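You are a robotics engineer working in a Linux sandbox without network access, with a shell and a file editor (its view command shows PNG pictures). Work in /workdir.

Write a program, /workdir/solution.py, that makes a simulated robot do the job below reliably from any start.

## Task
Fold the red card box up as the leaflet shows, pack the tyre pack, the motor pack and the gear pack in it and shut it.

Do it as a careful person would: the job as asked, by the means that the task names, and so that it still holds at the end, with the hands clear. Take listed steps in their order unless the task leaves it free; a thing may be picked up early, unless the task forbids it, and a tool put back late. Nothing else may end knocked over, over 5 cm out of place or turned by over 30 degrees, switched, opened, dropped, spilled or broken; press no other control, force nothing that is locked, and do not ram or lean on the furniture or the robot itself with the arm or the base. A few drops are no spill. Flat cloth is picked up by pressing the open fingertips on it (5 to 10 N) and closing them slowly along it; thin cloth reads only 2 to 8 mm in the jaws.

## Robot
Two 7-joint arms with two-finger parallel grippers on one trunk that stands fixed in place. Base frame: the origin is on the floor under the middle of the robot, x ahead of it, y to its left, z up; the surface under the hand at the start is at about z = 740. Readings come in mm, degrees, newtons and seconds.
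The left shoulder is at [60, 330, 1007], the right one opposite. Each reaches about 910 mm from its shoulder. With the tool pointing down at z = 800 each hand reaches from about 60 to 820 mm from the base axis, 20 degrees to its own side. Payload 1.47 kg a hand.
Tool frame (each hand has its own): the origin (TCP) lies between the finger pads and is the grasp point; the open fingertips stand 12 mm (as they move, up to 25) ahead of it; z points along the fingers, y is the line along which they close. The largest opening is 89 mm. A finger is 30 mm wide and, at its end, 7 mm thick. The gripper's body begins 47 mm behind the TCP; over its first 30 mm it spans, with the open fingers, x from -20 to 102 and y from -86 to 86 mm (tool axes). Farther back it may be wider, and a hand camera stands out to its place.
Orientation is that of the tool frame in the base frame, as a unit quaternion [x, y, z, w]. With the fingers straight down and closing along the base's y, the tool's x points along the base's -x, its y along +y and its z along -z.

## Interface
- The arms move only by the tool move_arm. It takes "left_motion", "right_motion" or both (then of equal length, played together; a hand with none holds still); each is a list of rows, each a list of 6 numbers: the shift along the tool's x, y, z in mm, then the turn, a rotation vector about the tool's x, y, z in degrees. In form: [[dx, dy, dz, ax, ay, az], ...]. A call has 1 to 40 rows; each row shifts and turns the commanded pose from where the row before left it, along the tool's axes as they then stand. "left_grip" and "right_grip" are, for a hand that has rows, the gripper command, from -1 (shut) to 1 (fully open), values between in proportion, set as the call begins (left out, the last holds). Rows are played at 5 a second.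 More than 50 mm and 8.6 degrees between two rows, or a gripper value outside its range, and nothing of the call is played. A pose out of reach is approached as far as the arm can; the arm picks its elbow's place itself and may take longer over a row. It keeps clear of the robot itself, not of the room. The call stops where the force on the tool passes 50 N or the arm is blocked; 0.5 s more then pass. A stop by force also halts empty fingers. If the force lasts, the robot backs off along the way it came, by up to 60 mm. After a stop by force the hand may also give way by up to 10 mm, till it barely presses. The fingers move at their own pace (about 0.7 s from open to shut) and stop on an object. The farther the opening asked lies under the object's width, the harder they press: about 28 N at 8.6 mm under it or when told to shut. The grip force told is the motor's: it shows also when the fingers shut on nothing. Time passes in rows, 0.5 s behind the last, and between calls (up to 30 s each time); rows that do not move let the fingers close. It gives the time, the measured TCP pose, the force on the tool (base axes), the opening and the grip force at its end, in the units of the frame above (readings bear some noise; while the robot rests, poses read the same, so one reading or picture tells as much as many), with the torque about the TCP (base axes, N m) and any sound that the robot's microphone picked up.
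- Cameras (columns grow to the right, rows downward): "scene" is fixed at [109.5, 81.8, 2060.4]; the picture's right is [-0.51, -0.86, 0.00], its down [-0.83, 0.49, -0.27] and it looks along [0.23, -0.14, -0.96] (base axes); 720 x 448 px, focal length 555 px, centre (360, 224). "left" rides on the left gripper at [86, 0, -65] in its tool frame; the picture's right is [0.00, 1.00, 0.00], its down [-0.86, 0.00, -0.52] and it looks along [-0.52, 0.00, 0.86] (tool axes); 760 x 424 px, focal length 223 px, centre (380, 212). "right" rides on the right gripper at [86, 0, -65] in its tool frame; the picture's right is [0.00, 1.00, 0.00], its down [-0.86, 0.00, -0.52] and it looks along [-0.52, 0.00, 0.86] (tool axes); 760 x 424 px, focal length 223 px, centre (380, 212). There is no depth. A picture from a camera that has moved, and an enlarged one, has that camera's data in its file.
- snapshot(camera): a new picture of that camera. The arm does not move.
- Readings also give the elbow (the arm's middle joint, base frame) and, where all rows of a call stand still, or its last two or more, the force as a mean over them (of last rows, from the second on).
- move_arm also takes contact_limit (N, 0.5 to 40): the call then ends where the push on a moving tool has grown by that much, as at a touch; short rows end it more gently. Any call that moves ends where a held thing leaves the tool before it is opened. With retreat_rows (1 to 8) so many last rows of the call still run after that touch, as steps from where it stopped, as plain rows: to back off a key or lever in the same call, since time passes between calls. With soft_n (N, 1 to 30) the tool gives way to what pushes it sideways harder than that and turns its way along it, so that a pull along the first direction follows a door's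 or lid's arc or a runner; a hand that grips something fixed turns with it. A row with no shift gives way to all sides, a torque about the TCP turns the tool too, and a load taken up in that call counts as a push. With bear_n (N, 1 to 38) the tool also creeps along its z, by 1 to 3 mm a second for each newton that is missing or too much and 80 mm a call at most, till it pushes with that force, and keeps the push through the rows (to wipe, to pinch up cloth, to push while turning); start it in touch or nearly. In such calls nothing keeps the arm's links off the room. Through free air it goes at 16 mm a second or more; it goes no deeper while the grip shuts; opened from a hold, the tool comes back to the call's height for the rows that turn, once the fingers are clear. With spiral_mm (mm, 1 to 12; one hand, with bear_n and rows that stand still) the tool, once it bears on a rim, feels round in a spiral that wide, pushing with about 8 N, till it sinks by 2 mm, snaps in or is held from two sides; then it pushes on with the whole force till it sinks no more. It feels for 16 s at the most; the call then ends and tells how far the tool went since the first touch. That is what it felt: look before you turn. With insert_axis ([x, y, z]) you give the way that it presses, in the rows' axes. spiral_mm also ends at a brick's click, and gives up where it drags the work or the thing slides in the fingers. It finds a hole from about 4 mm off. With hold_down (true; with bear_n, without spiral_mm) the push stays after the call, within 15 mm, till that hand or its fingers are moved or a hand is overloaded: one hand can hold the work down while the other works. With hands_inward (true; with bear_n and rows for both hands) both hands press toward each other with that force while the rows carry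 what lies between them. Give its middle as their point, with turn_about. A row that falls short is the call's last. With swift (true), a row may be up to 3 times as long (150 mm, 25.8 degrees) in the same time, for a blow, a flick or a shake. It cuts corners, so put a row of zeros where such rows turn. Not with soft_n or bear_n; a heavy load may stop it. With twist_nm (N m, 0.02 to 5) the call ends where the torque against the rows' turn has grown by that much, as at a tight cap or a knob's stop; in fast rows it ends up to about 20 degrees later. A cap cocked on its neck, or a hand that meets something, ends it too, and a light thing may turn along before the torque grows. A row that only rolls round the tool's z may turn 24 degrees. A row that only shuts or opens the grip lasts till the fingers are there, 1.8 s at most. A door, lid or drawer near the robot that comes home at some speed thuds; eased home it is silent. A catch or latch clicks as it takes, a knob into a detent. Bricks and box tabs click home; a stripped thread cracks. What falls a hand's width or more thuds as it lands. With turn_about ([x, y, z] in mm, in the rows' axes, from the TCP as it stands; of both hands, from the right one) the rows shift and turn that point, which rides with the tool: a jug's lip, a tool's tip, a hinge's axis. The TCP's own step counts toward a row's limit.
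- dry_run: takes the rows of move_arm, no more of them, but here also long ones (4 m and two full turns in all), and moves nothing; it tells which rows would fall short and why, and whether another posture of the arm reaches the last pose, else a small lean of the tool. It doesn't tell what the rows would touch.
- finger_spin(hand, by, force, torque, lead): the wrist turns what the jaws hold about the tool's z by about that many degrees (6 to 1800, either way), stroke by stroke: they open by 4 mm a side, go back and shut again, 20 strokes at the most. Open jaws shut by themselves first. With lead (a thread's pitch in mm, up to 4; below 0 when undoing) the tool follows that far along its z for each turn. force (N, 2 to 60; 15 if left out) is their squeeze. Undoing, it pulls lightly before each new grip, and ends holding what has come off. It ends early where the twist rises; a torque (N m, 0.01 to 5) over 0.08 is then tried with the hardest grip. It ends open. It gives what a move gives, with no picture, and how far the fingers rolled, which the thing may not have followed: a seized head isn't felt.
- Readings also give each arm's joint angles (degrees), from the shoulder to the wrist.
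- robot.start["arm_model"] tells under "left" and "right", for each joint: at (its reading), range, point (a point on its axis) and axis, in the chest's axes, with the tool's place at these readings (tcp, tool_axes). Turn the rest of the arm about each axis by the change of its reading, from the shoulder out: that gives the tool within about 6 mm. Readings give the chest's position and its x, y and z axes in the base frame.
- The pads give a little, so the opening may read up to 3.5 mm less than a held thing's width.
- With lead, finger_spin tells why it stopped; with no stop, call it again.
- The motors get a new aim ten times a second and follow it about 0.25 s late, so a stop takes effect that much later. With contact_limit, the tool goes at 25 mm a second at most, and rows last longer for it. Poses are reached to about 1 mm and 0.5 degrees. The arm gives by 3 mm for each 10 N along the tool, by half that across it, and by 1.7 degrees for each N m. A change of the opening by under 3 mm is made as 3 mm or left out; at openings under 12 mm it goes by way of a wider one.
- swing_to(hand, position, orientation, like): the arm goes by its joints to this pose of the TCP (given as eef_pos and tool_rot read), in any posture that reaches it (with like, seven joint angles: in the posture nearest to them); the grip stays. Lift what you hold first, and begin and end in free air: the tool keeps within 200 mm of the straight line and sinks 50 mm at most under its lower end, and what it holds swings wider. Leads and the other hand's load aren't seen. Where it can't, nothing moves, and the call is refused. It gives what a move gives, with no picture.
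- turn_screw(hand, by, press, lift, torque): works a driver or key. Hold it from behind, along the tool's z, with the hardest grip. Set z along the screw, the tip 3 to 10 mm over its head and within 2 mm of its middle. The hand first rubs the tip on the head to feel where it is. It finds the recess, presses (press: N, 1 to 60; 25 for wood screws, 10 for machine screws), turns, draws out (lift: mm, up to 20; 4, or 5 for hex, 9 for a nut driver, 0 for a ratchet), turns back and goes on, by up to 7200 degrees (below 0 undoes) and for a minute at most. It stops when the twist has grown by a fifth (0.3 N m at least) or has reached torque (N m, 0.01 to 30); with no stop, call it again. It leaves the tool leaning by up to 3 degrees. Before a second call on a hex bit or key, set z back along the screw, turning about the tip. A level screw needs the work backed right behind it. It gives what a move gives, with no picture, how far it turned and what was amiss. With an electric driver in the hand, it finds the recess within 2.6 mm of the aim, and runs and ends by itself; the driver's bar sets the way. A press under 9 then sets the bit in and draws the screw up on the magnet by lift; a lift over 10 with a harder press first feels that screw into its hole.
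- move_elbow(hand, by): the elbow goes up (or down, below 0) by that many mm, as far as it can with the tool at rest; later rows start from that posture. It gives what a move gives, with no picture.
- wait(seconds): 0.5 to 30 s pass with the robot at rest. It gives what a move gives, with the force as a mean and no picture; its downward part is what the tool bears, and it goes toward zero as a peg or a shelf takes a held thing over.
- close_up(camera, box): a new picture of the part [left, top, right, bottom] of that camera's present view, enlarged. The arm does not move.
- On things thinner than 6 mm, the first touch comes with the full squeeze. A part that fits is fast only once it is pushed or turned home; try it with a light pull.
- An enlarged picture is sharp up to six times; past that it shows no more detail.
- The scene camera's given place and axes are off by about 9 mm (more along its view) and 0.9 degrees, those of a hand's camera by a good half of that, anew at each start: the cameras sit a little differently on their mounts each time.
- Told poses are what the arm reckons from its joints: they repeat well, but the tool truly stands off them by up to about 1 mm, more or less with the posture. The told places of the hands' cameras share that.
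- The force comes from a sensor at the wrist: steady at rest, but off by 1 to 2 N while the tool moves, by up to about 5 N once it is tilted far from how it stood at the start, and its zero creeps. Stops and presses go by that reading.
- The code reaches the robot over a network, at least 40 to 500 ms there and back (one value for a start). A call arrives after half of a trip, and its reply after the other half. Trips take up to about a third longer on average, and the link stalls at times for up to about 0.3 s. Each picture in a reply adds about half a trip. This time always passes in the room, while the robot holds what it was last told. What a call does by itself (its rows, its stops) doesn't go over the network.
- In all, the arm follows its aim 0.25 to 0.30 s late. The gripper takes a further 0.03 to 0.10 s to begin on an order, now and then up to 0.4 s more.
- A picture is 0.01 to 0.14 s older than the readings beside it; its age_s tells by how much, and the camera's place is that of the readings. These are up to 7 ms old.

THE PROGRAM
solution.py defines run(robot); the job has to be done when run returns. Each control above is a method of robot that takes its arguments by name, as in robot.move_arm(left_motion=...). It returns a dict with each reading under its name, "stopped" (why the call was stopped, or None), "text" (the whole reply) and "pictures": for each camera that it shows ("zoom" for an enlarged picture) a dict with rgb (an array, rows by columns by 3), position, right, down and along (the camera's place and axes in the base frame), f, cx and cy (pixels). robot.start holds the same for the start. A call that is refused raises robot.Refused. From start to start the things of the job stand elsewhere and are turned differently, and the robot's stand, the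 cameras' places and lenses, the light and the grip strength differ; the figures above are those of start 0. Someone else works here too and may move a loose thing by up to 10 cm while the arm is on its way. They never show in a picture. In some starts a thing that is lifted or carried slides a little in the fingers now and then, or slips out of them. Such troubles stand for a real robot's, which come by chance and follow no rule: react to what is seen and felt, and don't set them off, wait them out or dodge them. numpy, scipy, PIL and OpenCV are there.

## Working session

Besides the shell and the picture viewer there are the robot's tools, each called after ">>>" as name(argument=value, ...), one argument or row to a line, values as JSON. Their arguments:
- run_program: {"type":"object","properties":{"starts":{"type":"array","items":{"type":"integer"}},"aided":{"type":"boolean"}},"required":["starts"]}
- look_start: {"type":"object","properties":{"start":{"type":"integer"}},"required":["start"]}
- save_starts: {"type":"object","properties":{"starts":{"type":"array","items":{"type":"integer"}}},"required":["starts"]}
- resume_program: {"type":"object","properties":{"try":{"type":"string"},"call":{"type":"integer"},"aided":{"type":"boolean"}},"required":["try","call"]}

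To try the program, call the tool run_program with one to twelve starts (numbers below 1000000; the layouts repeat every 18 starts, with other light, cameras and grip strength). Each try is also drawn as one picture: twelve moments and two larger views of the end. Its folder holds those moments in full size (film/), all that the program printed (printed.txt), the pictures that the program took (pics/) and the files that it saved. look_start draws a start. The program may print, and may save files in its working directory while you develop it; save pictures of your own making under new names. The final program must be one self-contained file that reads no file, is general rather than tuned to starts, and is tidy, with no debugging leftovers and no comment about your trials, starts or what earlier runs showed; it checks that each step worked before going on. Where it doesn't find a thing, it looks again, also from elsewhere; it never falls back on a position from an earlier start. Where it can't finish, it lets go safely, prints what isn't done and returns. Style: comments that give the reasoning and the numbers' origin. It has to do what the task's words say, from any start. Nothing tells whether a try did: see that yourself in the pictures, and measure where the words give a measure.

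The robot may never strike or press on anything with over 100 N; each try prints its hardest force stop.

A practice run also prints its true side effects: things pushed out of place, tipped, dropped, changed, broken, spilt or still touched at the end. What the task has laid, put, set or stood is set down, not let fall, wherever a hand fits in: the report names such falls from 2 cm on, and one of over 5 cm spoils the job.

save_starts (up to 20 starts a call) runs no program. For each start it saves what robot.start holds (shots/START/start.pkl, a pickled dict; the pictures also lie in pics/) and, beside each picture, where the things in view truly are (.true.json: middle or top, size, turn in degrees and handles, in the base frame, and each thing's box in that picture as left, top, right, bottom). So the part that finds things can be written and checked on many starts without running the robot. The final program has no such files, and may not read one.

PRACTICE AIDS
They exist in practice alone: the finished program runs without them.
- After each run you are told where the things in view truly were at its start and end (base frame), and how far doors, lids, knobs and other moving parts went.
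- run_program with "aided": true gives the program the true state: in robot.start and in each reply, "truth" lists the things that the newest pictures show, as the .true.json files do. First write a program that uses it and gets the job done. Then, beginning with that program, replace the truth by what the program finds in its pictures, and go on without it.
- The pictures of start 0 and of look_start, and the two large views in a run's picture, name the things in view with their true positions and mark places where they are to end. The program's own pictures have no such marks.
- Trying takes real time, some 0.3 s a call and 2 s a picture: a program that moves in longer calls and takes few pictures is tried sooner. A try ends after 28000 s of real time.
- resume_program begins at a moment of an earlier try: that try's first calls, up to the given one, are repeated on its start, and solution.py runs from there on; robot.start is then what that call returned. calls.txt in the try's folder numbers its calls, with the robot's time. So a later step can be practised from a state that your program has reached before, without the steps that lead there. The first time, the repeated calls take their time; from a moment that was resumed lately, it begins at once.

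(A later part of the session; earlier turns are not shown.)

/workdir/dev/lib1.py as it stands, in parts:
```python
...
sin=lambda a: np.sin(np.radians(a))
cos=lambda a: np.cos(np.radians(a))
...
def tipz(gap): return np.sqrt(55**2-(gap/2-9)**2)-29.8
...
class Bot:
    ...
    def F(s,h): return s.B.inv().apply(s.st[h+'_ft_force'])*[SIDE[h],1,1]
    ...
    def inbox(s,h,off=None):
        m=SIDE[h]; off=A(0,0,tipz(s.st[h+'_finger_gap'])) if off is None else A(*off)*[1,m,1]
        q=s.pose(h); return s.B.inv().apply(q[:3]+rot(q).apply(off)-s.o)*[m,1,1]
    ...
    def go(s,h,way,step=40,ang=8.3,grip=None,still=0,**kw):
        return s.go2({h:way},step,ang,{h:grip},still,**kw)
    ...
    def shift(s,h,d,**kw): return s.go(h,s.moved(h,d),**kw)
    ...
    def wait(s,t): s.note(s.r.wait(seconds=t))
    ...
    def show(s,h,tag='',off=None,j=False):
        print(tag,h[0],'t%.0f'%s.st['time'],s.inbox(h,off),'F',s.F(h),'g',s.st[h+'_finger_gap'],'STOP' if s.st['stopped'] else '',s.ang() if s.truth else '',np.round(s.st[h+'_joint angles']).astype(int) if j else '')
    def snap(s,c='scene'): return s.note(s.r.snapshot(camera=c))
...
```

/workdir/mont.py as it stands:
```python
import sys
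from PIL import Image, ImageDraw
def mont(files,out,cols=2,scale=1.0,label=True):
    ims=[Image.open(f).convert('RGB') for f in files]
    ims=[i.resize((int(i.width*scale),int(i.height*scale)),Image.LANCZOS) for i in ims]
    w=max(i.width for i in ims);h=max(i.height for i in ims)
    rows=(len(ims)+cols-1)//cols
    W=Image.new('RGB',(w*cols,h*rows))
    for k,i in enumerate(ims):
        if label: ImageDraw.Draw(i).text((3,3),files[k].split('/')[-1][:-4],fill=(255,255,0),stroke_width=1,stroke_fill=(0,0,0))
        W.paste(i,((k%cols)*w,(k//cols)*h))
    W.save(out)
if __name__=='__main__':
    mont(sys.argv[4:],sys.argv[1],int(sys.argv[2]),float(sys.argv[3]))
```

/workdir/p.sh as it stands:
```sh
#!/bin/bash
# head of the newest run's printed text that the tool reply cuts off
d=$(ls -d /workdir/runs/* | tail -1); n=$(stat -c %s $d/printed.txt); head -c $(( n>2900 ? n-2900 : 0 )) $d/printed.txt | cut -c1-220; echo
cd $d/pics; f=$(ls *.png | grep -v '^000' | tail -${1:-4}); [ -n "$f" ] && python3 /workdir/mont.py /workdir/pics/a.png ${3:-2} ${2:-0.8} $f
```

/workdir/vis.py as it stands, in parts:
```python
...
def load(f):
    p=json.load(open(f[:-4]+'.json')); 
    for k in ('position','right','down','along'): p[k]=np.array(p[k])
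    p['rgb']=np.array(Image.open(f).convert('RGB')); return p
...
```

```bash
/workdir/p.sh 2
```

```text
press r t16 [-0.2 20.6  2.9] F [ 2.4 -2.   8.8] g 89.2   box 422 102 -90  
dragged r t18 [-3.9 19.5  2.7] F [-3.1 -1.1  8. ] g 89.2   box 443 72 -89  
press r t25 [-0.7 20.5  2.7] F [ 2.3 -2.6  8.4] g 89.2   box 444 72 -89  
dragged r t28 [-2.6 20.8  2.5] F [-2.3 -1.5  8.4] g 89.6   box 451 65 -85  
press r t35 [-1.4 21.7  2.5] F [ 4.8 -4.9 16.5] g 89.2   box 452 66 -85  
dragged r t37 [-5.2 18.8  2.4] F [-3.5 -3.6 15. ] g 89.6   box 452 66 -86  
hold l t48 [29.4 12.1  3.2] F [ 5.7 -6.2 24.8] g 0.0   box 452 65 -86  [ 143  -31 -125  141   -5   12 -159]
table r t53 [132.6  -1.4   0.3] F [ 0.2  0.6 -0.4] g 70.0 STOP  box 453 65 -86  [  20   24   15  125   -5   30 -145]
pre r t55 [125.3  -0.6  -0.5] F [ 9.7 -0.5  3. ] g 72.0   box 453 65 -86  
arc r t57 [117.2  -0.7  23.7] F [9.  0.1 1.5] g 72.0  RS=36 box 453 65 -86  
under r t60 [119.   -0.5   4.3] F [ 2.9 -0.  -0.5] g 70.4  RS=18 box 453 65 -86  
over r t63 [65.8 -0.7 22.8] F [ 2.5 -0.6  3.2] g 70.4  RS=134 box 453 65 -86  [ -28   42  
```

```bash
cd /workdir/dev; cat >> steps.py <<'E'
def front_up(b,h):
    G=70; E=(0,-G/2,tipz(G)); pre=5; L=86; Y=-61.7
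    at=lambda y,z,l: b.at(h,(0,y,z),90,(0,-l),E)
    b.go(h,[at(-155,90,3),at(-155,5,3)],grip=G,still=1)
    b.shift(h,(0,0,-15),step=2,contact_limit=2); b.show(h,'table',E,j=True)
    z0=b.inbox(h,E)[2]-.6
    for k in range(4):
        b.go(h,[at(-155,z0,4),at(Y-L+pre,z0,4)],step=5,still=1); b.show(h,'pre',E)
        b.go(h,[at(Y-(L-pre)*cos(a),z0+(L-pre*.5)*sin(a),4+a*.4) for a in range(3,37,3)],step=8); b.show(h,'arc',E)
        if b.F(h)[1]<-2: break
        b.go(h,[at(-157,50,4),at(-155,5,4)],step=12)
    P=lambda a,r=72: at(Y-r*cos(a)-2*sin(a),1.5+r*sin(a)-2*cos(a),35)
    b.go(h,[at(-150,55,20),at(-160,30,35),at(-158,4,35),at(-136,4,35)],step=12); b.show(h,'under',E)
    for e in (40,70,95):
        b.go(h,[P(a) for a in range(e-30,e+1,5)],step=10,still=1); b.show(h,'raise',E,j=True)
    b.wait(10)
    b.go(h,[P(a) for a in range(80,39,-10)]+[at(-150,60,35)],step=20); b.show(h,'free',E)
def roll(b,h):
    def K(y,z,g,l): return b.at(h,(0,y,z),90,(0,-l),(0,g/2,tipz(g)))
    def Fi(y,z,g,l): return b.at(h,(0,y,z),90,(0,-l),(0,-g/2,tipz(g)))
    g=46; E=lambda: (0,b.st[h+'_finger_gap']/2,tipz(g))
    b.go(h,[K(-160,70,g,47),K(-135,55,g,47)],grip=g,still=1); b.show(h,'start',E(),j=True)
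    for y,z in ((-110,62),(-90,70),(-68,73),(-52,70),(-40,62),(-32,49)):
        b.go(h,K(y,z,g,47),step=6,still=1); b.show(h,'push',E())
    b.snap(h)
    for g,l in ((41,40),(35,33),(29,27),(23,20),(17,13),(13,6),(8,0)):
        b.go(h,Fi(-62,15,g,l),step=6,ang=3,grip=g,still=2); b.show(h,'pinch',E())
    print(b.st['text'])
    b.go(h,Fi(-63,15,8,0),grip=0,still=3); b.show(h,'pinch',E())
    b.go(h,Fi(-63,15,8,0),grip=40,still=3); b.show(h,'open',E())
    b.shift(h,(0,0,80)); b.show(h,'free')
E
cat > e3.py <<'E'
def run(robot):
    b=Bot(robot)
    front_up(b,'right')
    roll(b,'right')
    b.snap('right'); b.snap('left')
E
cat lib1.py steps.py e3.py > ../solution.py
```

```text
(no output)
```

>>> resume_program(
  try="011_start5",
  call=71,
  aided=true,
)

```text
start 5: the program ran to its end; ended at 298 s after 40 calls; force stops 0; side effects: post box is still touched; picture: runs/012_start5/film.png
truly, at the start (base frame, mm): red card box middle [422.0, 102.0, 741.0], turned -90.0 degrees; tyre pack middle [435.0, -186.0, 751.0], turned -72.0 degrees; red card box inside top [424.0, 102.0, 743.0], turned -90.0 degrees; motor pack middle [506.0, 319.0, 752.0], turned 82.0 degrees; gear pack middle [587.0, 300.0, 750.0], turned -127.0 degrees; red card box right side middle [421.0, -5.0, 741.0], turned to 0.0 degrees (shut 90.0, open 0.0); red card box right back ear middle [503.0, -5.0, 741.0], turned to 0.0 degrees (shut 90.0, open 0.0); red card box right front ear middle [337.0, -4.0, 741.0], turned to -0.0 degrees (shut 90.0, open 0.0); red card box right lid wing middle [583.0, 4.0, 741.0], turned to 0.0 degrees (shut 90.0, open 0.0); red card box back wall middle [504.0, 102.0, 741.0], turned to -0.0 degrees (shut 90.0, open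 0.0); red card box front wall middle [340.0, 103.0, 741.0], turned to -0.0 degrees (shut 90.0, open 0.0); red card box lid middle [581.0, 101.0, 741.0], turned to -0.0 degrees (shut 90.0, open 0.0); scrap tray middle [520.0, 450.0, 751.0], turned -93.0 degrees; red card box wall top middle [316.0, 103.0, 741.0], turned to -0.0 degrees (shut 90.0, open 0.0); red thumb nut middle [540.0, 587.0, 791.0], turned -90.0 degrees; red card box inner wall middle [292.0, 103.0, 741.0], turned to -0.0 degrees (shut 90.0, open 0.0)
truly, at the end (base frame, mm): red card box middle [461.0, 65.0, 741.0], turned -85.0 degrees; tyre pack middle [435.0, -186.0, 751.0], turned -72.0 degrees; red card box inside top [463.0, 65.0, 743.0], turned -85.0 degrees; red card box left side middle [453.0, 155.0, 762.0], turned to 79.6 degrees (shut 90.0, open 0.0); red card box back wall middle [543.0, 72.0, 741.0], turned to 0.3 degrees (shut 90.0, open 0.0); red card box left back ear middle [534.0, 162.0, 761.0], turned to -0.3 degrees (shut 90.0, open 0.0); red card box left front ear middle [394.0, 124.0, 766.0], turned to 82.7 degrees (shut 90.0, open 0.0); red card box right front ear middle [406.0, -6.0, 766.0], turned to 82.3 degrees (shut 90.0, open 0.0); red card box front wall middle [379.0, 57.0, 742.0], turned to -0.0 degrees (shut 90.0, open 0.0); red card box wall top middle [355.0, 55.0, 742.0], turned to -0.0 degrees (shut 90.0, open 0.0); red card box right side middle [469.0, -25.0, 762.0], turned to 79.9 degrees (shut 90.0, open 0.0); red card box inner wall middle [332.0, 53.0, 742.0], turned to 0.0 degrees (shut 90.0, open 0.0); red card box right back ear middle [551.0, -18.0, 761.0], turned to -0.6 degrees (shut 90.0, open 0.0); red card box lid middle [620.0, 80.0, 742.0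], turned to -0.2 degrees (shut 90.0, open 0.0); red card box left lid wing middle [613.0, 176.0, 742.0], turned to 0.0 degrees (shut 90.0, open 0.0); red card box right lid wing middle [631.0, -17.0, 742.0], turned to 0.0 degrees (shut 90.0, open 0.0)
truly, parts that move: red card box right side turns from 90 (shut) to 0 (open) degrees: 0 at the start, 0 to 134.6 on the way, 79.9 at the end; red card box right back ear turns from 90 (shut) to 0 (open) degrees: 0 at the start, -0.8 to 0.2 on the way, -0.6 at the end; red card box right front ear turns from 90 (shut) to 0 (open) degrees: -0 at the start, -0.8 to 139 on the way, 82.3 at the end; red card box right lid wing turns from 90 (shut) to 0 (open) degrees: 0 at the start, 0 to 0.1 on the way, 0 at the end; red card box back wall turns from 90 (shut) to 0 (open) degrees: -0 at the start, -0 to 0.3 on the way, 0.3 at the end; red card box front wall turns from 90 (shut) to 0 (open) degrees: -0 at the start, -0 to 0.5 on the way, -0 at the end; red card box lid turns from 90 (shut) to 0 (open) degrees: -0 at the start, -0.2 to -0 on the way, -0.2 at the end; red card box wall top turns from 90 (shut) to 0 (open) degrees: -0 at the start, -0.1 to 0.1 on the way, -0 at the end
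 0.5 -110.5   60.9] F [0.  0.3 0.8] g 46.0  LfE=83 LS=80 RfE=82 RS=80 box 461 65 -85  
push r t269 [  0.2 -90.   68.8] F [0.1 0.4 1.1] g 46.0  LfE=83 LS=80 RfE=82 RS=80 box 461 65 -85  
push r t271 [  0.5 -68.2  71.9] F [-0.  -0.1  1.1] g 46.0  LfE=83 LS=80 RfE=82 RS=80 box 461 65 -85  
push r t273 [ -0.1 -52.   69.6] F [0.3 0.7 0.9] g 46.0  LfE=83 LS=80 RfE=82 RS=80 box 461 65 -85  
push r t275 [ -0.2 -40.1  60.8] F [-0.2  0.7  1.4] g 46.0  LfE=83 LS=80 RfE=82 RS=80 box 461 65 -85  
push r t276 [  0.3 -32.1  48.2] F [0.  0.3 1.2] g 46.0  LfE=83 LS=80 RfE=82 RS=80 box 461 65 -85  
pinch r t279 [ -0.3 -31.1  40.5] F [-0.2  0.2  0.8] g 40.8  LfE=83 LS=80 RfE=82 RS=80 box 461 65 -85  
pinch r t281 [  0.3 -33.   33.2] F [-0.1 -0.1  0.6] g 34.8  LfE=83 LS=80 RfE=82 RS=80 box 461 65 -85  
pinch r t283 [  0.1 -36.5  27.3] F [0.3 0.2 0.8] g 28.8  LfE=83 LS=80 RfE=82 RS=80 box 461 65 -85  
pinch r t285 [  0.1 -41.   22.5] F [ 0.2 -0.   0.4] g 22.8  LfE=83 LS=80 RfE=82 RS=80 box 461 65 -85  
pinch r t287 [ -0.3 -45.4  18.2] F [0.3 0.3 0.1] g 16.8  LfE=83 LS=80 RfE=82 RS=80 box 461 65 -85  
pinch r t289 [ -0.3 -49.4  15.5] F [ 0.   0.3 -0.3] g 12.8  LfE=83 LS=80 RfE=82 RS=80 box 461 65 -85  
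pinch r t290 [  0.2 -54.6  13.8] F [-0.3  0.1 -0.5] g 8.0  LfE=83 LS=80 RfE=82 RS=80 box 461 65 -85  
time: 290.5
left_eef_pos: [488.1, 102.5, 769.8]
left_tool_rot: [0.968, 0.04, -0.202, 0.143]
left_ft_force: [-0.1, 1.0, 25.0]
left_mean force: [-0.1, 1.17, 25.12]
left_still pressing with: 25
left_wrist_torque: [-0.23, 0.03, 0.0]
left_finger_gap: 0.0
left_gripper_force: 20.8
left_joint angles: [-17.2, 38.9, 39.6, 110.0, 0.2, 54.7, 23.7]
left_elbow: [276.0, 361.9, 1209.2]
right_eef_pos: [399.6, 60.7, 778.8]
right_tool_rot: [0.676, 0.737, 0.001, 0.001]
right_ft_force: [0.1, 0.3, -0.5]
right_mean force: [0.05, 0.18, -0.33]
right_wrist_torque: [-0.04, 0.0, 0.0]
right_finger_gap: 8.0
right_gripper_force: 0.0
right_joint angles: [27.2, 27.1, 22.6, 117.1, -16.4, 38.6, -34.5]
right_elbow: [208.2, -230.9, 1246.1]
right joints allow a turn about the tool's z of: [260.0, -170.0]
chest position: [-0.3, 0.0, 1006.9]
chest axes: [[1.0, 0.0, 0.0004], [0.0, 1.0, 0.0001], [-0.0004, -0.0001, 1.0]]
pinch r t292 [  0.3 -58.9  14. ] F [-0.4  0.  -0.4] g 0.0  LfE=83 LS=80 RfE=82 RS=80 box 461 65 -85  
open r t294 [  0.4 -39.1  14.4] F [-0.2  0.1 -0.3] g 40.0  LfE=83 LS=80 RfE=82 RS=80 box 461 65 -85  
free r t297 [ -0.2 -58.6  94.1] F [-0.1  0.  -0.6] g 40.0  LfE=83 LS=80 RfE=82 RS=80 box 461 65 -85
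```

```bash
/workdir/p.sh 3
```

```text
table r t207 [   0.1 -154.4    0.1] F [-0.2  0.2  1. ] g 70.0 STOP LfE=83 LS=80 RfE=82 RS=80 box 458 65 -85  [ 33  22  21 129 -21  30 -25]
pre r t209 [   0.3 -147.7   -0.3] F [ 1.3 -7.4  3.7] g 72.0  LfE=83 LS=80 RfE=82 RS=80 box 458 65 -85  
arc r t212 [   0.5 -127.1   49. ] F [-0.1  0.1 -0.1] g 70.0  LfE=83 LS=80 RfE=82 RS=80 box 460 65 -85  
pre r t217 [  -0.  -146.4    0.1] F [ 2.1 -5.8  3.7] g 71.6  LfE=83 LS=80 RfE=82 RS=80 box 460 65 -85  
arc r t220 [   0.6 -126.9   47.6] F [0.2 0.3 0.4] g 70.0  LfE=83 LS=80 RfE=82 RS=80 box 460 65 -85  
pre r t225 [  -0.2 -145.6   -0.1] F [ 1.3 -5.7  5.1] g 71.6  LfE=83 LS=80 RfE=82 RS=80 box 460 65 -85  
arc r t228 [   0.1 -127.2   48.2] F [ 0.6 -0.3  0.4] g 70.0  LfE=83 LS=80 RfE=82 RS=80 box 460 65 -85  
pre r t233 [  -0.1 -145.8   -0.2] F [ 1.  -4.5  5.1] g 71.2  LfE=83 LS=80 RfE=82 RS=80 box 460 65 -85  
arc r t236 [   0.1 -127.4   47.8] F [-0.  -0.2 -0.1] g 70.0  LfE=83 LS=80 RfE=82 RS=80 box 461 65 -85  
under r t242 [  -0.2 -137.     3.4] F [-0.1 -1.4  3.9] g 70.4  LfE=83 LS=80 RfE=82 RS=80 box 461 65 -85  
raise r t245 [  -0.2 -118.5   45. ] F [ 0.2 -0.1  0.7] g 70.0  LfE=83 LS=80 RfE=82 RS=80 box 461 65 -85  [ 60  11  -1 135 -70  29  26]
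raise r t247 [  0.7 -88.3  67.3] F [-0.1  0.2  0.7] g 70.0  LfE=83 LS=80 RfE=82 RS=80 box 461 65 -85  [ 57  11
```

View /workdir/pics/a.png

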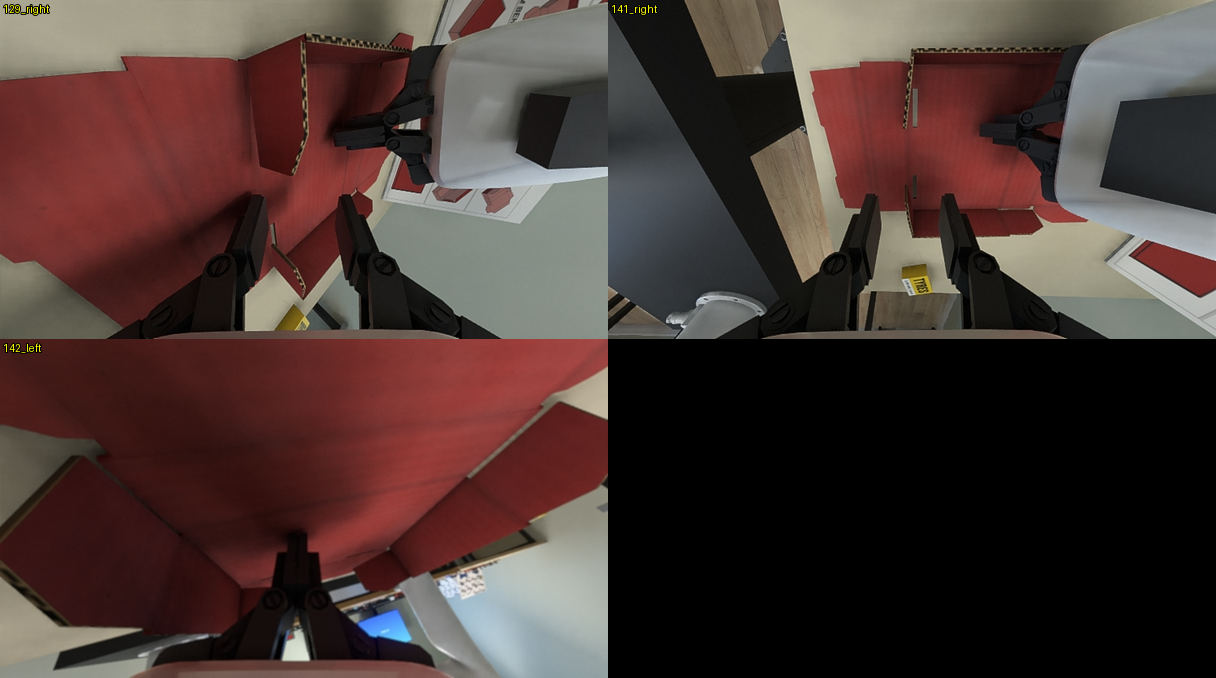

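```bash
cd /workdir; ls; cat dev/lib1.py; cat dev/steps.py; cat dev/e3.py; cat p.sh
```

```text
dev
mont.py
p.sh
pics
runs
shots
solution.py
start0
vis.py
import numpy as np, time, json
from scipy.spatial.transform import Rotation as Rot
np.set_printoptions(precision=1,suppress=True,linewidth=200)
A=lambda *a: np.array(a,float)
def rv(v): return Rot.from_rotvec(np.array(v,float),degrees=True)
def RZ(a): return rv([0,0,a])
sin=lambda a: np.sin(np.radians(a))
cos=lambda a: np.cos(np.radians(a))
DOWN=Rot.from_quat([0,1,0,0])
SIDE={'right':1,'left':-1}
OTHER={'right':'left','left':'right'}
def tipz(gap): return np.sqrt(55**2-(gap/2-9)**2)-29.8
def gcmd(gap): return float(np.clip(gap/88.8*2-1,-1,1))
def rot(q): return rv([-q[5],q[4],0])*RZ(q[3])*DOWN
def unrot(p,R,near):
    z=-R.apply([0,0,1]); a=np.degrees(np.arctan2(np.hypot(z[0],z[1]),z[2]))
    l=z[:2]/max(np.hypot(z[0],z[1]),1e-9)*a
    psi=(rv([l[1],-l[0],0])*R*DOWN.inv()).as_rotvec(degrees=True)[2]
    return np.r_[p,psi+360*np.round((near-psi)/360),l]
def torows(a,poses):
    rows=[]; Ra=rot(a)
    for b in poses:
        Rb=rot(b)
        rows.append([float(x) for x in np.r_[Ra.inv().apply(b[:3]-a[:3]),(Ra.inv()*Rb).as_rotvec(degrees=True)]]); a,Ra=b,Rb
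    return rows
SHORT={'right':'R','left':'L','front':'f','back':'b','side':'S','ear':'E','wall':'W','lid':'Lid','wing':'Wg','inner':'in','top':'top','flap':'Fl'}
class Bot:
    def __init__(s,robot):
        s.r=robot; s.st=robot.start; s.truth={}
        s.note(s.st)
        s.cmd={}
        for h in SIDE:
            s.cmd[h]=A(0,0,0,-SIDE[h]*(s.st[h+'_joint angles'][6]+150),0,0); s.cmd[h]=s.pose(h)
        if 'red card box' in s.truth: s.boxtruth()
    def boxtruth(s):
        t=s.truth['red card box']; s.o=A(t['centre'][0],t['centre'][1],740); s.yaw=t['yaw']; s.B=RZ(t['yaw'])
    def note(s,r):
        if 'left_eef_pos' in r: s.st=r
        for t in r.get('truth',[]) or []: s.truth[t['name'].replace('red card box ','')]=t
        return r
    def pose(s,h): return unrot(s.st[h+'_eef_pos'],Rot.from_quat(s.st[h+'_tool_rot']),s.cmd[h][3])
    def F(s,h): return s.B.inv().apply(s.st[h+'_ft_force'])*[SIDE[h],1,1]
    def at(s,h,p,psi=0,lean=(0,0),off=None):
        "pose (right-hand wording, mirrored for the left) that puts tool point off at box point p"
        m=SIDE[h]; off=A(0,0,tipz(0)) if off is None else A(*off)*[1,m,1]
        l=s.B.apply([lean[0]*m,lean[1],0])
        q=A(0,0,0,s.yaw+90-m*psi,l[0],l[1])
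        q[:3]=s.o+s.B.apply(A(*p)*[m,1,1])-rot(q).apply(off)
        return q
    def inbox(s,h,off=None):
        m=SIDE[h]; off=A(0,0,tipz(s.st[h+'_finger_gap'])) if off is None else A(*off)*[1,m,1]
        q=s.pose(h); return s.B.inv().apply(q[:3]+rot(q).apply(off)-s.o)*[m,1,1]
    def path(s,h,way,step,ang):
        if isinstance(way,np.ndarray): way=[way]
        c=s.cmd[h]; poses=[]
        for b in way:
            d=b-c; n=int(max(1,np.ceil(np.linalg.norm(d[:3])/step-1e-6),np.ceil((abs(d[3])+np.hypot(d[4],d[5]))/ang-1e-6)))
            poses+=[c+d*k/n for k in range(1,n+1)]; c=b
        return poses
    def go(s,h,way,step=40,ang=8.3,grip=None,still=0,**kw):
        return s.go2({h:way},step,ang,{h:grip},still,**kw)
    def go2(s,ways,step=40,ang=8.3,grips={},still=0,**kw):
        P={h:s.path(h,w,step,ang) for h,w in ways.items()}
        n=max(len(p) for p in P.values())+still
        for h in P: P[h]+=[P[h][-1]]*(n-len(P[h]))
        for i in range(0,n,40):
            k={}; c0=dict(s.cmd)
            for h in P:
                k[h+'_motion']=torows(s.cmd[h],P[h][i:i+40]); s.cmd[h]=P[h][i:i+40][-1]
                if grips.get(h) is not None: k[h+'_grip']=gcmd(grips[h])
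            r=s.note(s.r.move_arm(**k,**kw))
            tail=[t[:150] for t in r['text'].split('chest axes')[-1].split('\n')[1:] if not t.startswith('stops so far')]
            if tail and 'changed by as much' not in tail[0]: print('  !!',tail)
            if r['stopped']:
                for h in P:
                    m=s.pose(h)[:3]; pts=[c0[h]]+P[h][i:i+40]; best=None
                    for a,b_ in zip(pts[:-1],pts[1:]):
                        d=b_-a; t=np.clip((m-a[:3])@d[:3]/max(d[:3]@d[:3],1e-9),0,1); e=np.linalg.norm(a[:3]+t*d[:3]-m)
                        if best is None or e<best[0]: best=(e,a+t*d)
                    s.cmd[h]=best[1] if best[0]<3 else s.pose(h)
                break
        for h in P:
            e=np.linalg.norm(s.cmd[h][:3]-s.pose(h)[:3])
            if e>12: print('  !! off',h,round(e),s.st[h+'_joint angles'])
        return r
    def moved(s,h,d): return s.cmd[h]+np.r_[s.B.apply(A(*d)*[SIDE[h],1,1]),0,0,0]
    def shift(s,h,d,**kw): return s.go(h,s.moved(h,d),**kw)
    def hold(s,h,n=20,rows=6):
        ax=rot(s.cmd[h]).inv().apply([0,0,-1])
        r=s.note(s.r.move_arm(**{h+'_motion':[[0]*6]*rows},bear_n=n,hold_down=True,insert_axis=[float(x) for x in ax]))
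        s.cmd[h]=s.pose(h)
    def sync(s,h):
        s.note(s.r.move_arm(**{h+'_motion':[[0]*6]*2})); s.cmd[h]=s.pose(h)
    def wait(s,t): s.note(s.r.wait(seconds=t))
    def ang(s):
        t=s.truth['red card box']
        return ' '.join('%s=%.0f'%(''.join(SHORT[w] for w in k.split()),t['now']) for k,t in sorted(s.truth.items()) if 'now' in t and abs(t['now'])>1.5)+' box %.0f %.0f %.0f %s'%(*t['centre'][:2],t['yaw'],t['tilt'] or '')
    def show(s,h,tag='',off=None,j=False):
        print(tag,h[0],'t%.0f'%s.st['time'],s.inbox(h,off),'F',s.F(h),'g',s.st[h+'_finger_gap'],'STOP' if s.st['stopped'] else '',s.ang() if s.truth else '',np.round(s.st[h+'_joint angles']).astype(int) if j else '')
    def snap(s,c='scene'): return s.note(s.r.snapshot(camera=c))
    def zoom(s,c='scene',p=(0,40,20),half=170):
        q=s.r.start['pictures']['scene'] if c=='scene' and 'pictures' in s.r.start and 'scene' in s.r.start['pictures'] else s.r.snapshot(camera=c)['pictures'][c]
        d=s.o+s.B.apply(p)-q['position']; z=d@q['along']; u,v=q['cx']+q['f']*(d@q['right'])/z,q['cy']+q['f']*(d@q['down'])/z; w=q['f']*half/z
        H,W=q['rgb'].shape[:2]
        return s.note(s.r.close_up(camera=c,box=[int(max(0,u-w*1.6)),int(max(0,v-w)),int(min(W,u+w*1.6)),int(min(H,v+w))]))
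def drag(b,h,to,yaw,n=8):
    b.boxtruth()
    b.go(h,[b.at(h,(0,20,60),90,off=(0,0,tipz(88))),b.at(h,(0,20,8),90,off=(0,0,tipz(88)))],grip=88.8,still=1)
    b.hold(h,n); b.show(h,'press')
    z=b.cmd[h][2]
    b.o=A(to[0],to[1],740); b.yaw=yaw; b.B=RZ(yaw)
    q=b.at(h,(0,20,10),90,off=(0,0,tipz(88))); q[2]=z
    b.go(h,q,step=8,ang=2,still=1,bear_n=n); b.show(h,'dragged')
    b.cmd[h]=b.pose(h)
    b.shift(h,(0,0,60)); b.sync(h); b.boxtruth()
def park(b,h): return b.at(h,(230,-60,200),20)
def take_hold(b,h,p,lean,n=25,psi=0):
    b.go(h,[b.at(h,(p[0],p[1],110),psi,lean),b.at(h,(p[0],p[1],12),psi,lean)],grip=0,still=1)
    b.hold(h,n); b.show(h,'hold',j=True); b.boxtruth()
def let_go(b,h):
    b.shift(h,(0,0,110)); b.sync(h); b.go(h,park(b,h))
def side(b,h):
    G=70; E=(0,-G/2,tipz(G)); pre=8; L=41
    at=lambda x,z,l: b.at(h,(x,0,z),0,(l,0),E)
    b.go(h,[at(133,70,4),at(133,5,4)],grip=G,still=1)
    b.shift(h,(0,0,-15),step=2,contact_limit=2); b.show(h,'table',E,j=True)
    z0=b.inbox(h,E)[2]-.6
    for k in range(4):
        b.go(h,[at(133,z0,4),at(127.5-pre,z0,4)],step=5,still=1); b.show(h,'pre',E)
        b.go(h,[at(86.5+(L-pre)*cos(a),z0+(L-pre*.5)*sin(a),4) for a in range(6,44,6)],step=8); b.show(h,'arc',E)
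        if b.F(h)[0]>3: break
        b.go(h,[at(135,30,4),at(133,5,4)],step=12)
    P=lambda a,r=29: at(86.5+r*cos(a)+2*sin(a),1.5+r*sin(a)-2*cos(a),35)
    b.go(h,[at(136,30,20),at(138,4,35),at(118,4,35)],step=12); b.show(h,'under',E)
    b.go(h,[P(a,31 if a<60 else 28) for a in range(20,141,10)],step=8,still=1); b.show(h,'over',E,j=True)
    b.wait(10)
    b.go(h,[P(a) for a in range(120,59,-20)]+[at(120,80,20)],step=20); b.show(h,'free',E)
def ear(b,h,front,end=140,tilt=7):
    m=-1 if front else 1
    def P(a,r=36,z=24,up=0):
        v=rv([0,tilt,0]).apply([-r*sin(a),m*(58.3+r*cos(a)),z])+[86.5,0,1.5+up]
        return b.at(h,v,a if front else 180-a,(tilt,0))
    b.go(h,[P(0,up=50),P(0)],grip=30,still=1); b.show(h,'straddle')
    b.go(h,P(0),grip=0,still=2); b.show(h,'grip',j=True)
    for a in (30,60,90,120,end):
        b.go(h,[P(x) for x in np.linspace(a-30 if a<end else 120,a,5)[1:]],still=1); b.show(h,'ear%d'%a); print('     T',b.st[h+'_wrist_torque'])
    b.wait(10)
    b.go(h,[P(a) for a in np.linspace(end,85,8)[1:]]);
    b.go(h,P(85),grip=25,still=2)
    b.go(h,P(85,up=60)); b.show(h,'free',j=True)
def front_up(b,h):
    G=70; E=(0,-G/2,tipz(G)); pre=5; L=86; Y=-61.7
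    at=lambda y,z,l: b.at(h,(0,y,z),90,(0,-l),E)
    b.go(h,[at(-155,90,3),at(-155,5,3)],grip=G,still=1)
    b.shift(h,(0,0,-15),step=2,contact_limit=2); b.show(h,'table',E,j=True)
    z0=b.inbox(h,E)[2]-.6
    for k in range(4):
        b.go(h,[at(-155,z0,4),at(Y-L+pre,z0,4)],step=5,still=1); b.show(h,'pre',E)
        b.go(h,[at(Y-(L-pre)*cos(a),z0+(L-pre*.5)*sin(a),4+a*.4) for a in range(3,37,3)],step=8); b.show(h,'arc',E)
        if b.F(h)[1]<-2: break
        b.go(h,[at(-157,50,4),at(-155,5,4)],step=12)
    P=lambda a,r=72: at(Y-r*cos(a)-2*sin(a),1.5+r*sin(a)-2*cos(a),35)
    b.go(h,[at(-150,55,20),at(-160,30,35),at(-158,4,35),at(-136,4,35)],step=12); b.show(h,'under',E)
    for e in (40,70,95):
        b.go(h,[P(a) for a in range(e-30,e+1,5)],step=10,still=1); b.show(h,'raise',E,j=True)
    b.wait(10)
    b.go(h,[P(a) for a in range(80,39,-10)]+[at(-150,60,35)],step=20); b.show(h,'free',E)
def roll(b,h):
    def K(y,z,g,l): return b.at(h,(0,y,z),90,(0,-l),(0,g/2,tipz(g)))
    def Fi(y,z,g,l): return b.at(h,(0,y,z),90,(0,-l),(0,-g/2,tipz(g)))
    g=46; E=lambda: (0,b.st[h+'_finger_gap']/2,tipz(g))
    b.go(h,[K(-160,70,g,47),K(-135,55,g,47)],grip=g,still=1); b.show(h,'start',E(),j=True)
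    for y,z in ((-110,62),(-90,70),(-68,73),(-52,70),(-40,62),(-32,49)):
        b.go(h,K(y,z,g,47),step=6,still=1); b.show(h,'push',E())
    b.snap(h)
    for g,l in ((41,40),(35,33),(29,27),(23,20),(17,13),(13,6),(8,0)):
        b.go(h,Fi(-62,15,g,l),step=6,ang=3,grip=g,still=2); b.show(h,'pinch',E())
    print(b.st['text'])
    b.go(h,Fi(-63,15,8,0),grip=0,still=3); b.show(h,'pinch',E())
    b.go(h,Fi(-63,15,8,0),grip=40,still=3); b.show(h,'open',E())
    b.shift(h,(0,0,80)); b.show(h,'free')
def run(robot):
    b=Bot(robot)
    front_up(b,'right')
    roll(b,'right')
    b.snap('right'); b.snap('left')
#!/bin/bash
# head of the newest run's printed text that the tool reply cuts off
d=$(ls -d /workdir/runs/* | tail -1); n=$(stat -c %s $d/printed.txt); head -c $(( n>2900 ? n-2900 : 0 )) $d/printed.txt | cut -c1-220; echo
cd $d/pics; f=$(ls *.png | grep -v '^000' | tail -${1:-4}); [ -n "$f" ] && python3 /workdir/mont.py /workdir/pics/a.png ${3:-2} ${2:-0.8} $f
```

View /workdir/start0/pics/000_scene.png

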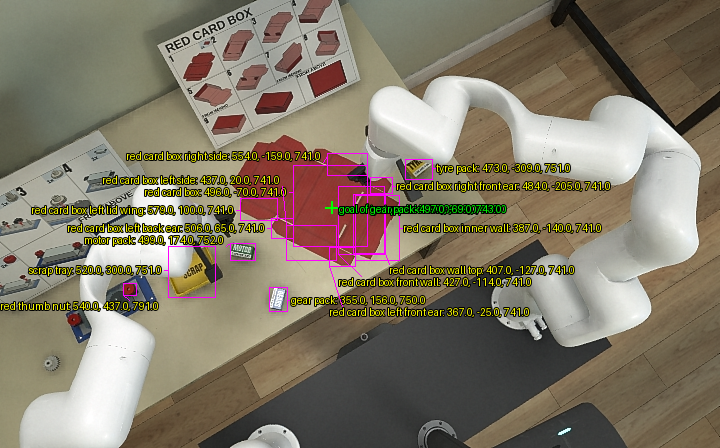

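```bash
cd /workdir; cat runs/012_start5/printed.txt | cut -c1-220; ls runs/002*/pics runs/003*/pics runs/012*/pics; ls pics; cat vis.py; python3 -c "
import json;d=json.load(open('shots/5/pics/000_scene.true.json'));
for t in d: print(t)"
```

```text
table r t207 [   0.1 -154.4    0.1] F [-0.2  0.2  1. ] g 70.0 STOP LfE=83 LS=80 RfE=82 RS=80 box 458 65 -85  [ 33  22  21 129 -21  30 -25]
pre r t209 [   0.3 -147.7   -0.3] F [ 1.3 -7.4  3.7] g 72.0  LfE=83 LS=80 RfE=82 RS=80 box 458 65 -85  
arc r t212 [   0.5 -127.1   49. ] F [-0.1  0.1 -0.1] g 70.0  LfE=83 LS=80 RfE=82 RS=80 box 460 65 -85  
pre r t217 [  -0.  -146.4    0.1] F [ 2.1 -5.8  3.7] g 71.6  LfE=83 LS=80 RfE=82 RS=80 box 460 65 -85  
arc r t220 [   0.6 -126.9   47.6] F [0.2 0.3 0.4] g 70.0  LfE=83 LS=80 RfE=82 RS=80 box 460 65 -85  
pre r t225 [  -0.2 -145.6   -0.1] F [ 1.3 -5.7  5.1] g 71.6  LfE=83 LS=80 RfE=82 RS=80 box 460 65 -85  
arc r t228 [   0.1 -127.2   48.2] F [ 0.6 -0.3  0.4] g 70.0  LfE=83 LS=80 RfE=82 RS=80 box 460 65 -85  
pre r t233 [  -0.1 -145.8   -0.2] F [ 1.  -4.5  5.1] g 71.2  LfE=83 LS=80 RfE=82 RS=80 box 460 65 -85  
arc r t236 [   0.1 -127.4   47.8] F [-0.  -0.2 -0.1] g 70.0  LfE=83 LS=80 RfE=82 RS=80 box 461 65 -85  
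under r t242 [  -0.2 -137.     3.4] F [-0.1 -1.4  3.9] g 70.4  LfE=83 LS=80 RfE=82 RS=80 box 461 65 -85  
raise r t245 [  -0.2 -118.5   45. ] F [ 0.2 -0.1  0.7] g 70.0  LfE=83 LS=80 RfE=82 RS=80 box 461 65 -85  [ 60  11  -1 135 -70  29  26]
raise r t247 [  0.7 -88.3  67.3] F [-0.1  0.2  0.7] g 70.0  LfE=83 LS=80 RfE=82 RS=80 box 461 65 -85  [ 57  11  -2 133 -66  29  18]
raise r t250 [  0.4 -57.4  71.9] F [0.3 0.2 1.1] g 70.0  LfE=83 LS=80 RfE=82 RS=80 box 461 65 -85  [ 55  13  -3 129 -64  27  13]
free r t263 [   0.3 -150.6   58.9] F [0.3 0.2 0.7] g 70.0  LfE=83 LS=80 RfE=82 RS=80 box 461 65 -85  
start r t265 [   0.7 -135.5   54.7] F [0.3 0.4 1.2] g 46.0  LfE=83 LS=80 RfE=82 RS=80 box 461 65 -85  [ 68  13   6 141 -86  44  53]
push r t267 [   0.5 -110.5   60.9] F [0.  0.3 0.8] g 46.0  LfE=83 LS=80 RfE=82 RS=80 box 461 65 -85  
push r t269 [  0.2 -90.   68.8] F [0.1 0.4 1.1] g 46.0  LfE=83 LS=80 RfE=82 RS=80 box 461 65 -85  
push r t271 [  0.5 -68.2  71.9] F [-0.  -0.1  1.1] g 46.0  LfE=83 LS=80 RfE=82 RS=80 box 461 65 -85  
push r t273 [ -0.1 -52.   69.6] F [0.3 0.7 0.9] g 46.0  LfE=83 LS=80 RfE=82 RS=80 box 461 65 -85  
push r t275 [ -0.2 -40.1  60.8] F [-0.2  0.7  1.4] g 46.0  LfE=83 LS=80 RfE=82 RS=80 box 461 65 -85  
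push r t276 [  0.3 -32.1  48.2] F [0.  0.3 1.2] g 46.0  LfE=83 LS=80 RfE=82 RS=80 box 461 65 -85  
pinch r t279 [ -0.3 -31.1  40.5] F [-0.2  0.2  0.8] g 40.8  LfE=83 LS=80 RfE=82 RS=80 box 461 65 -85  
pinch r t281 [  0.3 -33.   33.2] F [-0.1 -0.1  0.6] g 34.8  LfE=83 LS=80 RfE=82 RS=80 box 461 65 -85  
pinch r t283 [  0.1 -36.5  27.3] F [0.3 0.2 0.8] g 28.8  LfE=83 LS=80 RfE=82 RS=80 box 461 65 -85  
pinch r t285 [  0.1 -41.   22.5] F [ 0.2 -0.   0.4] g 22.8  LfE=83 LS=80 RfE=82 RS=80 box 461 65 -85  
pinch r t287 [ -0.3 -45.4  18.2] F [0.3 0.3 0.1] g 16.8  LfE=83 LS=80 RfE=82 RS=80 box 461 65 -85  
pinch r t289 [ -0.3 -49.4  15.5] F [ 0.   0.3 -0.3] g 12.8  LfE=83 LS=80 RfE=82 RS=80 box 461 65 -85  
pinch r t290 [  0.2 -54.6  13.8] F [-0.3  0.1 -0.5] g 8.0  LfE=83 LS=80 RfE=82 RS=80 box 461 65 -85  
time: 290.5
left_eef_pos: [488.1, 102.5, 769.8]
left_tool_rot: [0.968, 0.04, -0.202, 0.143]
left_ft_force: [-0.1, 1.0, 25.0]
left_mean force: [-0.1, 1.17, 25.12]
left_still pressing with: 25
left_wrist_torque: [-0.23, 0.03, 0.0]
left_finger_gap: 0.0
left_gripper_force: 20.8
left_joint angles: [-17.2, 38.9, 39.6, 110.0, 0.2, 54.7, 23.7]
left_elbow: [276.0, 361.9, 1209.2]
right_eef_pos: [399.6, 60.7, 778.8]
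right_tool_rot: [0.676, 0.737, 0.001, 0.001]
right_ft_force: [0.1, 0.3, -0.5]
right_mean force: [0.05, 0.18, -0.33]
right_wrist_torque: [-0.04, 0.0, 0.0]
right_finger_gap: 8.0
right_gripper_force: 0.0
right_joint angles: [27.2, 27.1, 22.6, 117.1, -16.4, 38.6, -34.5]
right_elbow: [208.2, -230.9, 1246.1]
right joints allow a turn about the tool's z of: [260.0, -170.0]
chest position: [-0.3, 0.0, 1006.9]
chest axes: [[1.0, 0.0, 0.0004], [0.0, 1.0, 0.0001], [-0.0004, -0.0001, 1.0]]
pinch r t292 [  0.3 -58.9  14. ] F [-0.4  0.  -0.4] g 0.0  LfE=83 LS=80 RfE=82 RS=80 box 461 65 -85  
open r t294 [  0.4 -39.1  14.4] F [-0.2  0.1 -0.3] g 40.0  LfE=83 LS=80 RfE=82 RS=80 box 461 65 -85  
free r t297 [ -0.2 -58.6  94.1] F [-0.1  0.  -0.6] g 40.0  LfE=83 LS=80 RfE=82 RS=80 box 461 65 -85  
runs/002_start0/pics:
000_left.json
000_left.png
000_right.json
000_right.png
000_scene.json
000_scene.png
001_zoom.json
001_zoom.png
003_right.json
003_right.png
004_zoom.json
004_zoom.png

runs/003_start0/pics:
000_left.json
000_left.png
000_right.json
000_right.png
000_scene.json
000_scene.png
003_right.json
003_right.png
006_right.json
006_right.png
007_zoom.json
007_zoom.png
008_zoom.json
008_zoom.png
009_zoom.json
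009_zoom.png
011_right.json
011_right.png
012_zoom.json
012_zoom.png
013_zoom.json
013_zoom.png
014_zoom.json
014_zoom.png
017_right.json
017_right.png
018_zoom.json
018_zoom.png
019_zoom.json
019_zoom.png
020_zoom.json
020_zoom.png
022_zoom.json
022_zoom.png
023_zoom.json
023_zoom.png
024_zoom.json
024_zoom.png
026_zoom.json
026_zoom.png

runs/012_start5/pics:
095_zoom.json
095_zoom.png
129_right.json
129_right.png
141_right.json
141_right.png
142_left.json
142_left.png
a.png
b.png
m0.png
m1.png
import numpy as np, cv2, json
from PIL import Image
def load(f):
    p=json.load(open(f[:-4]+'.json')); 
    for k in ('position','right','down','along'): p[k]=np.array(p[k])
    p['rgb']=np.array(Image.open(f).convert('RGB')); return p
def proj(p,X):
    d=np.asarray(X,float)-p['position']; z=d@p['along']
    return np.stack([p['cx']+p['f']*(d@p['right'])/z,p['cy']+p['f']*(d@p['down'])/z],-1),z
def ortho(p,o,yaw,xr,yr,s,z):
    xs=np.arange(xr[0],xr[1],1/s); ys=np.arange(yr[1],yr[0],-1/s)
    U,V=np.meshgrid(xs,ys); c,sn=np.cos(np.radians(yaw)),np.sin(np.radians(yaw))
    X=np.stack([o[0]+c*U-sn*V,o[1]+sn*U+c*V,np.full_like(U,z)],-1)
    uv,zz=proj(p,X)
    return cv2.remap(p['rgb'],(uv[...,0]-.5).astype('f4'),(uv[...,1]-.5).astype('f4'),cv2.INTER_CUBIC)
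time_s
things
```

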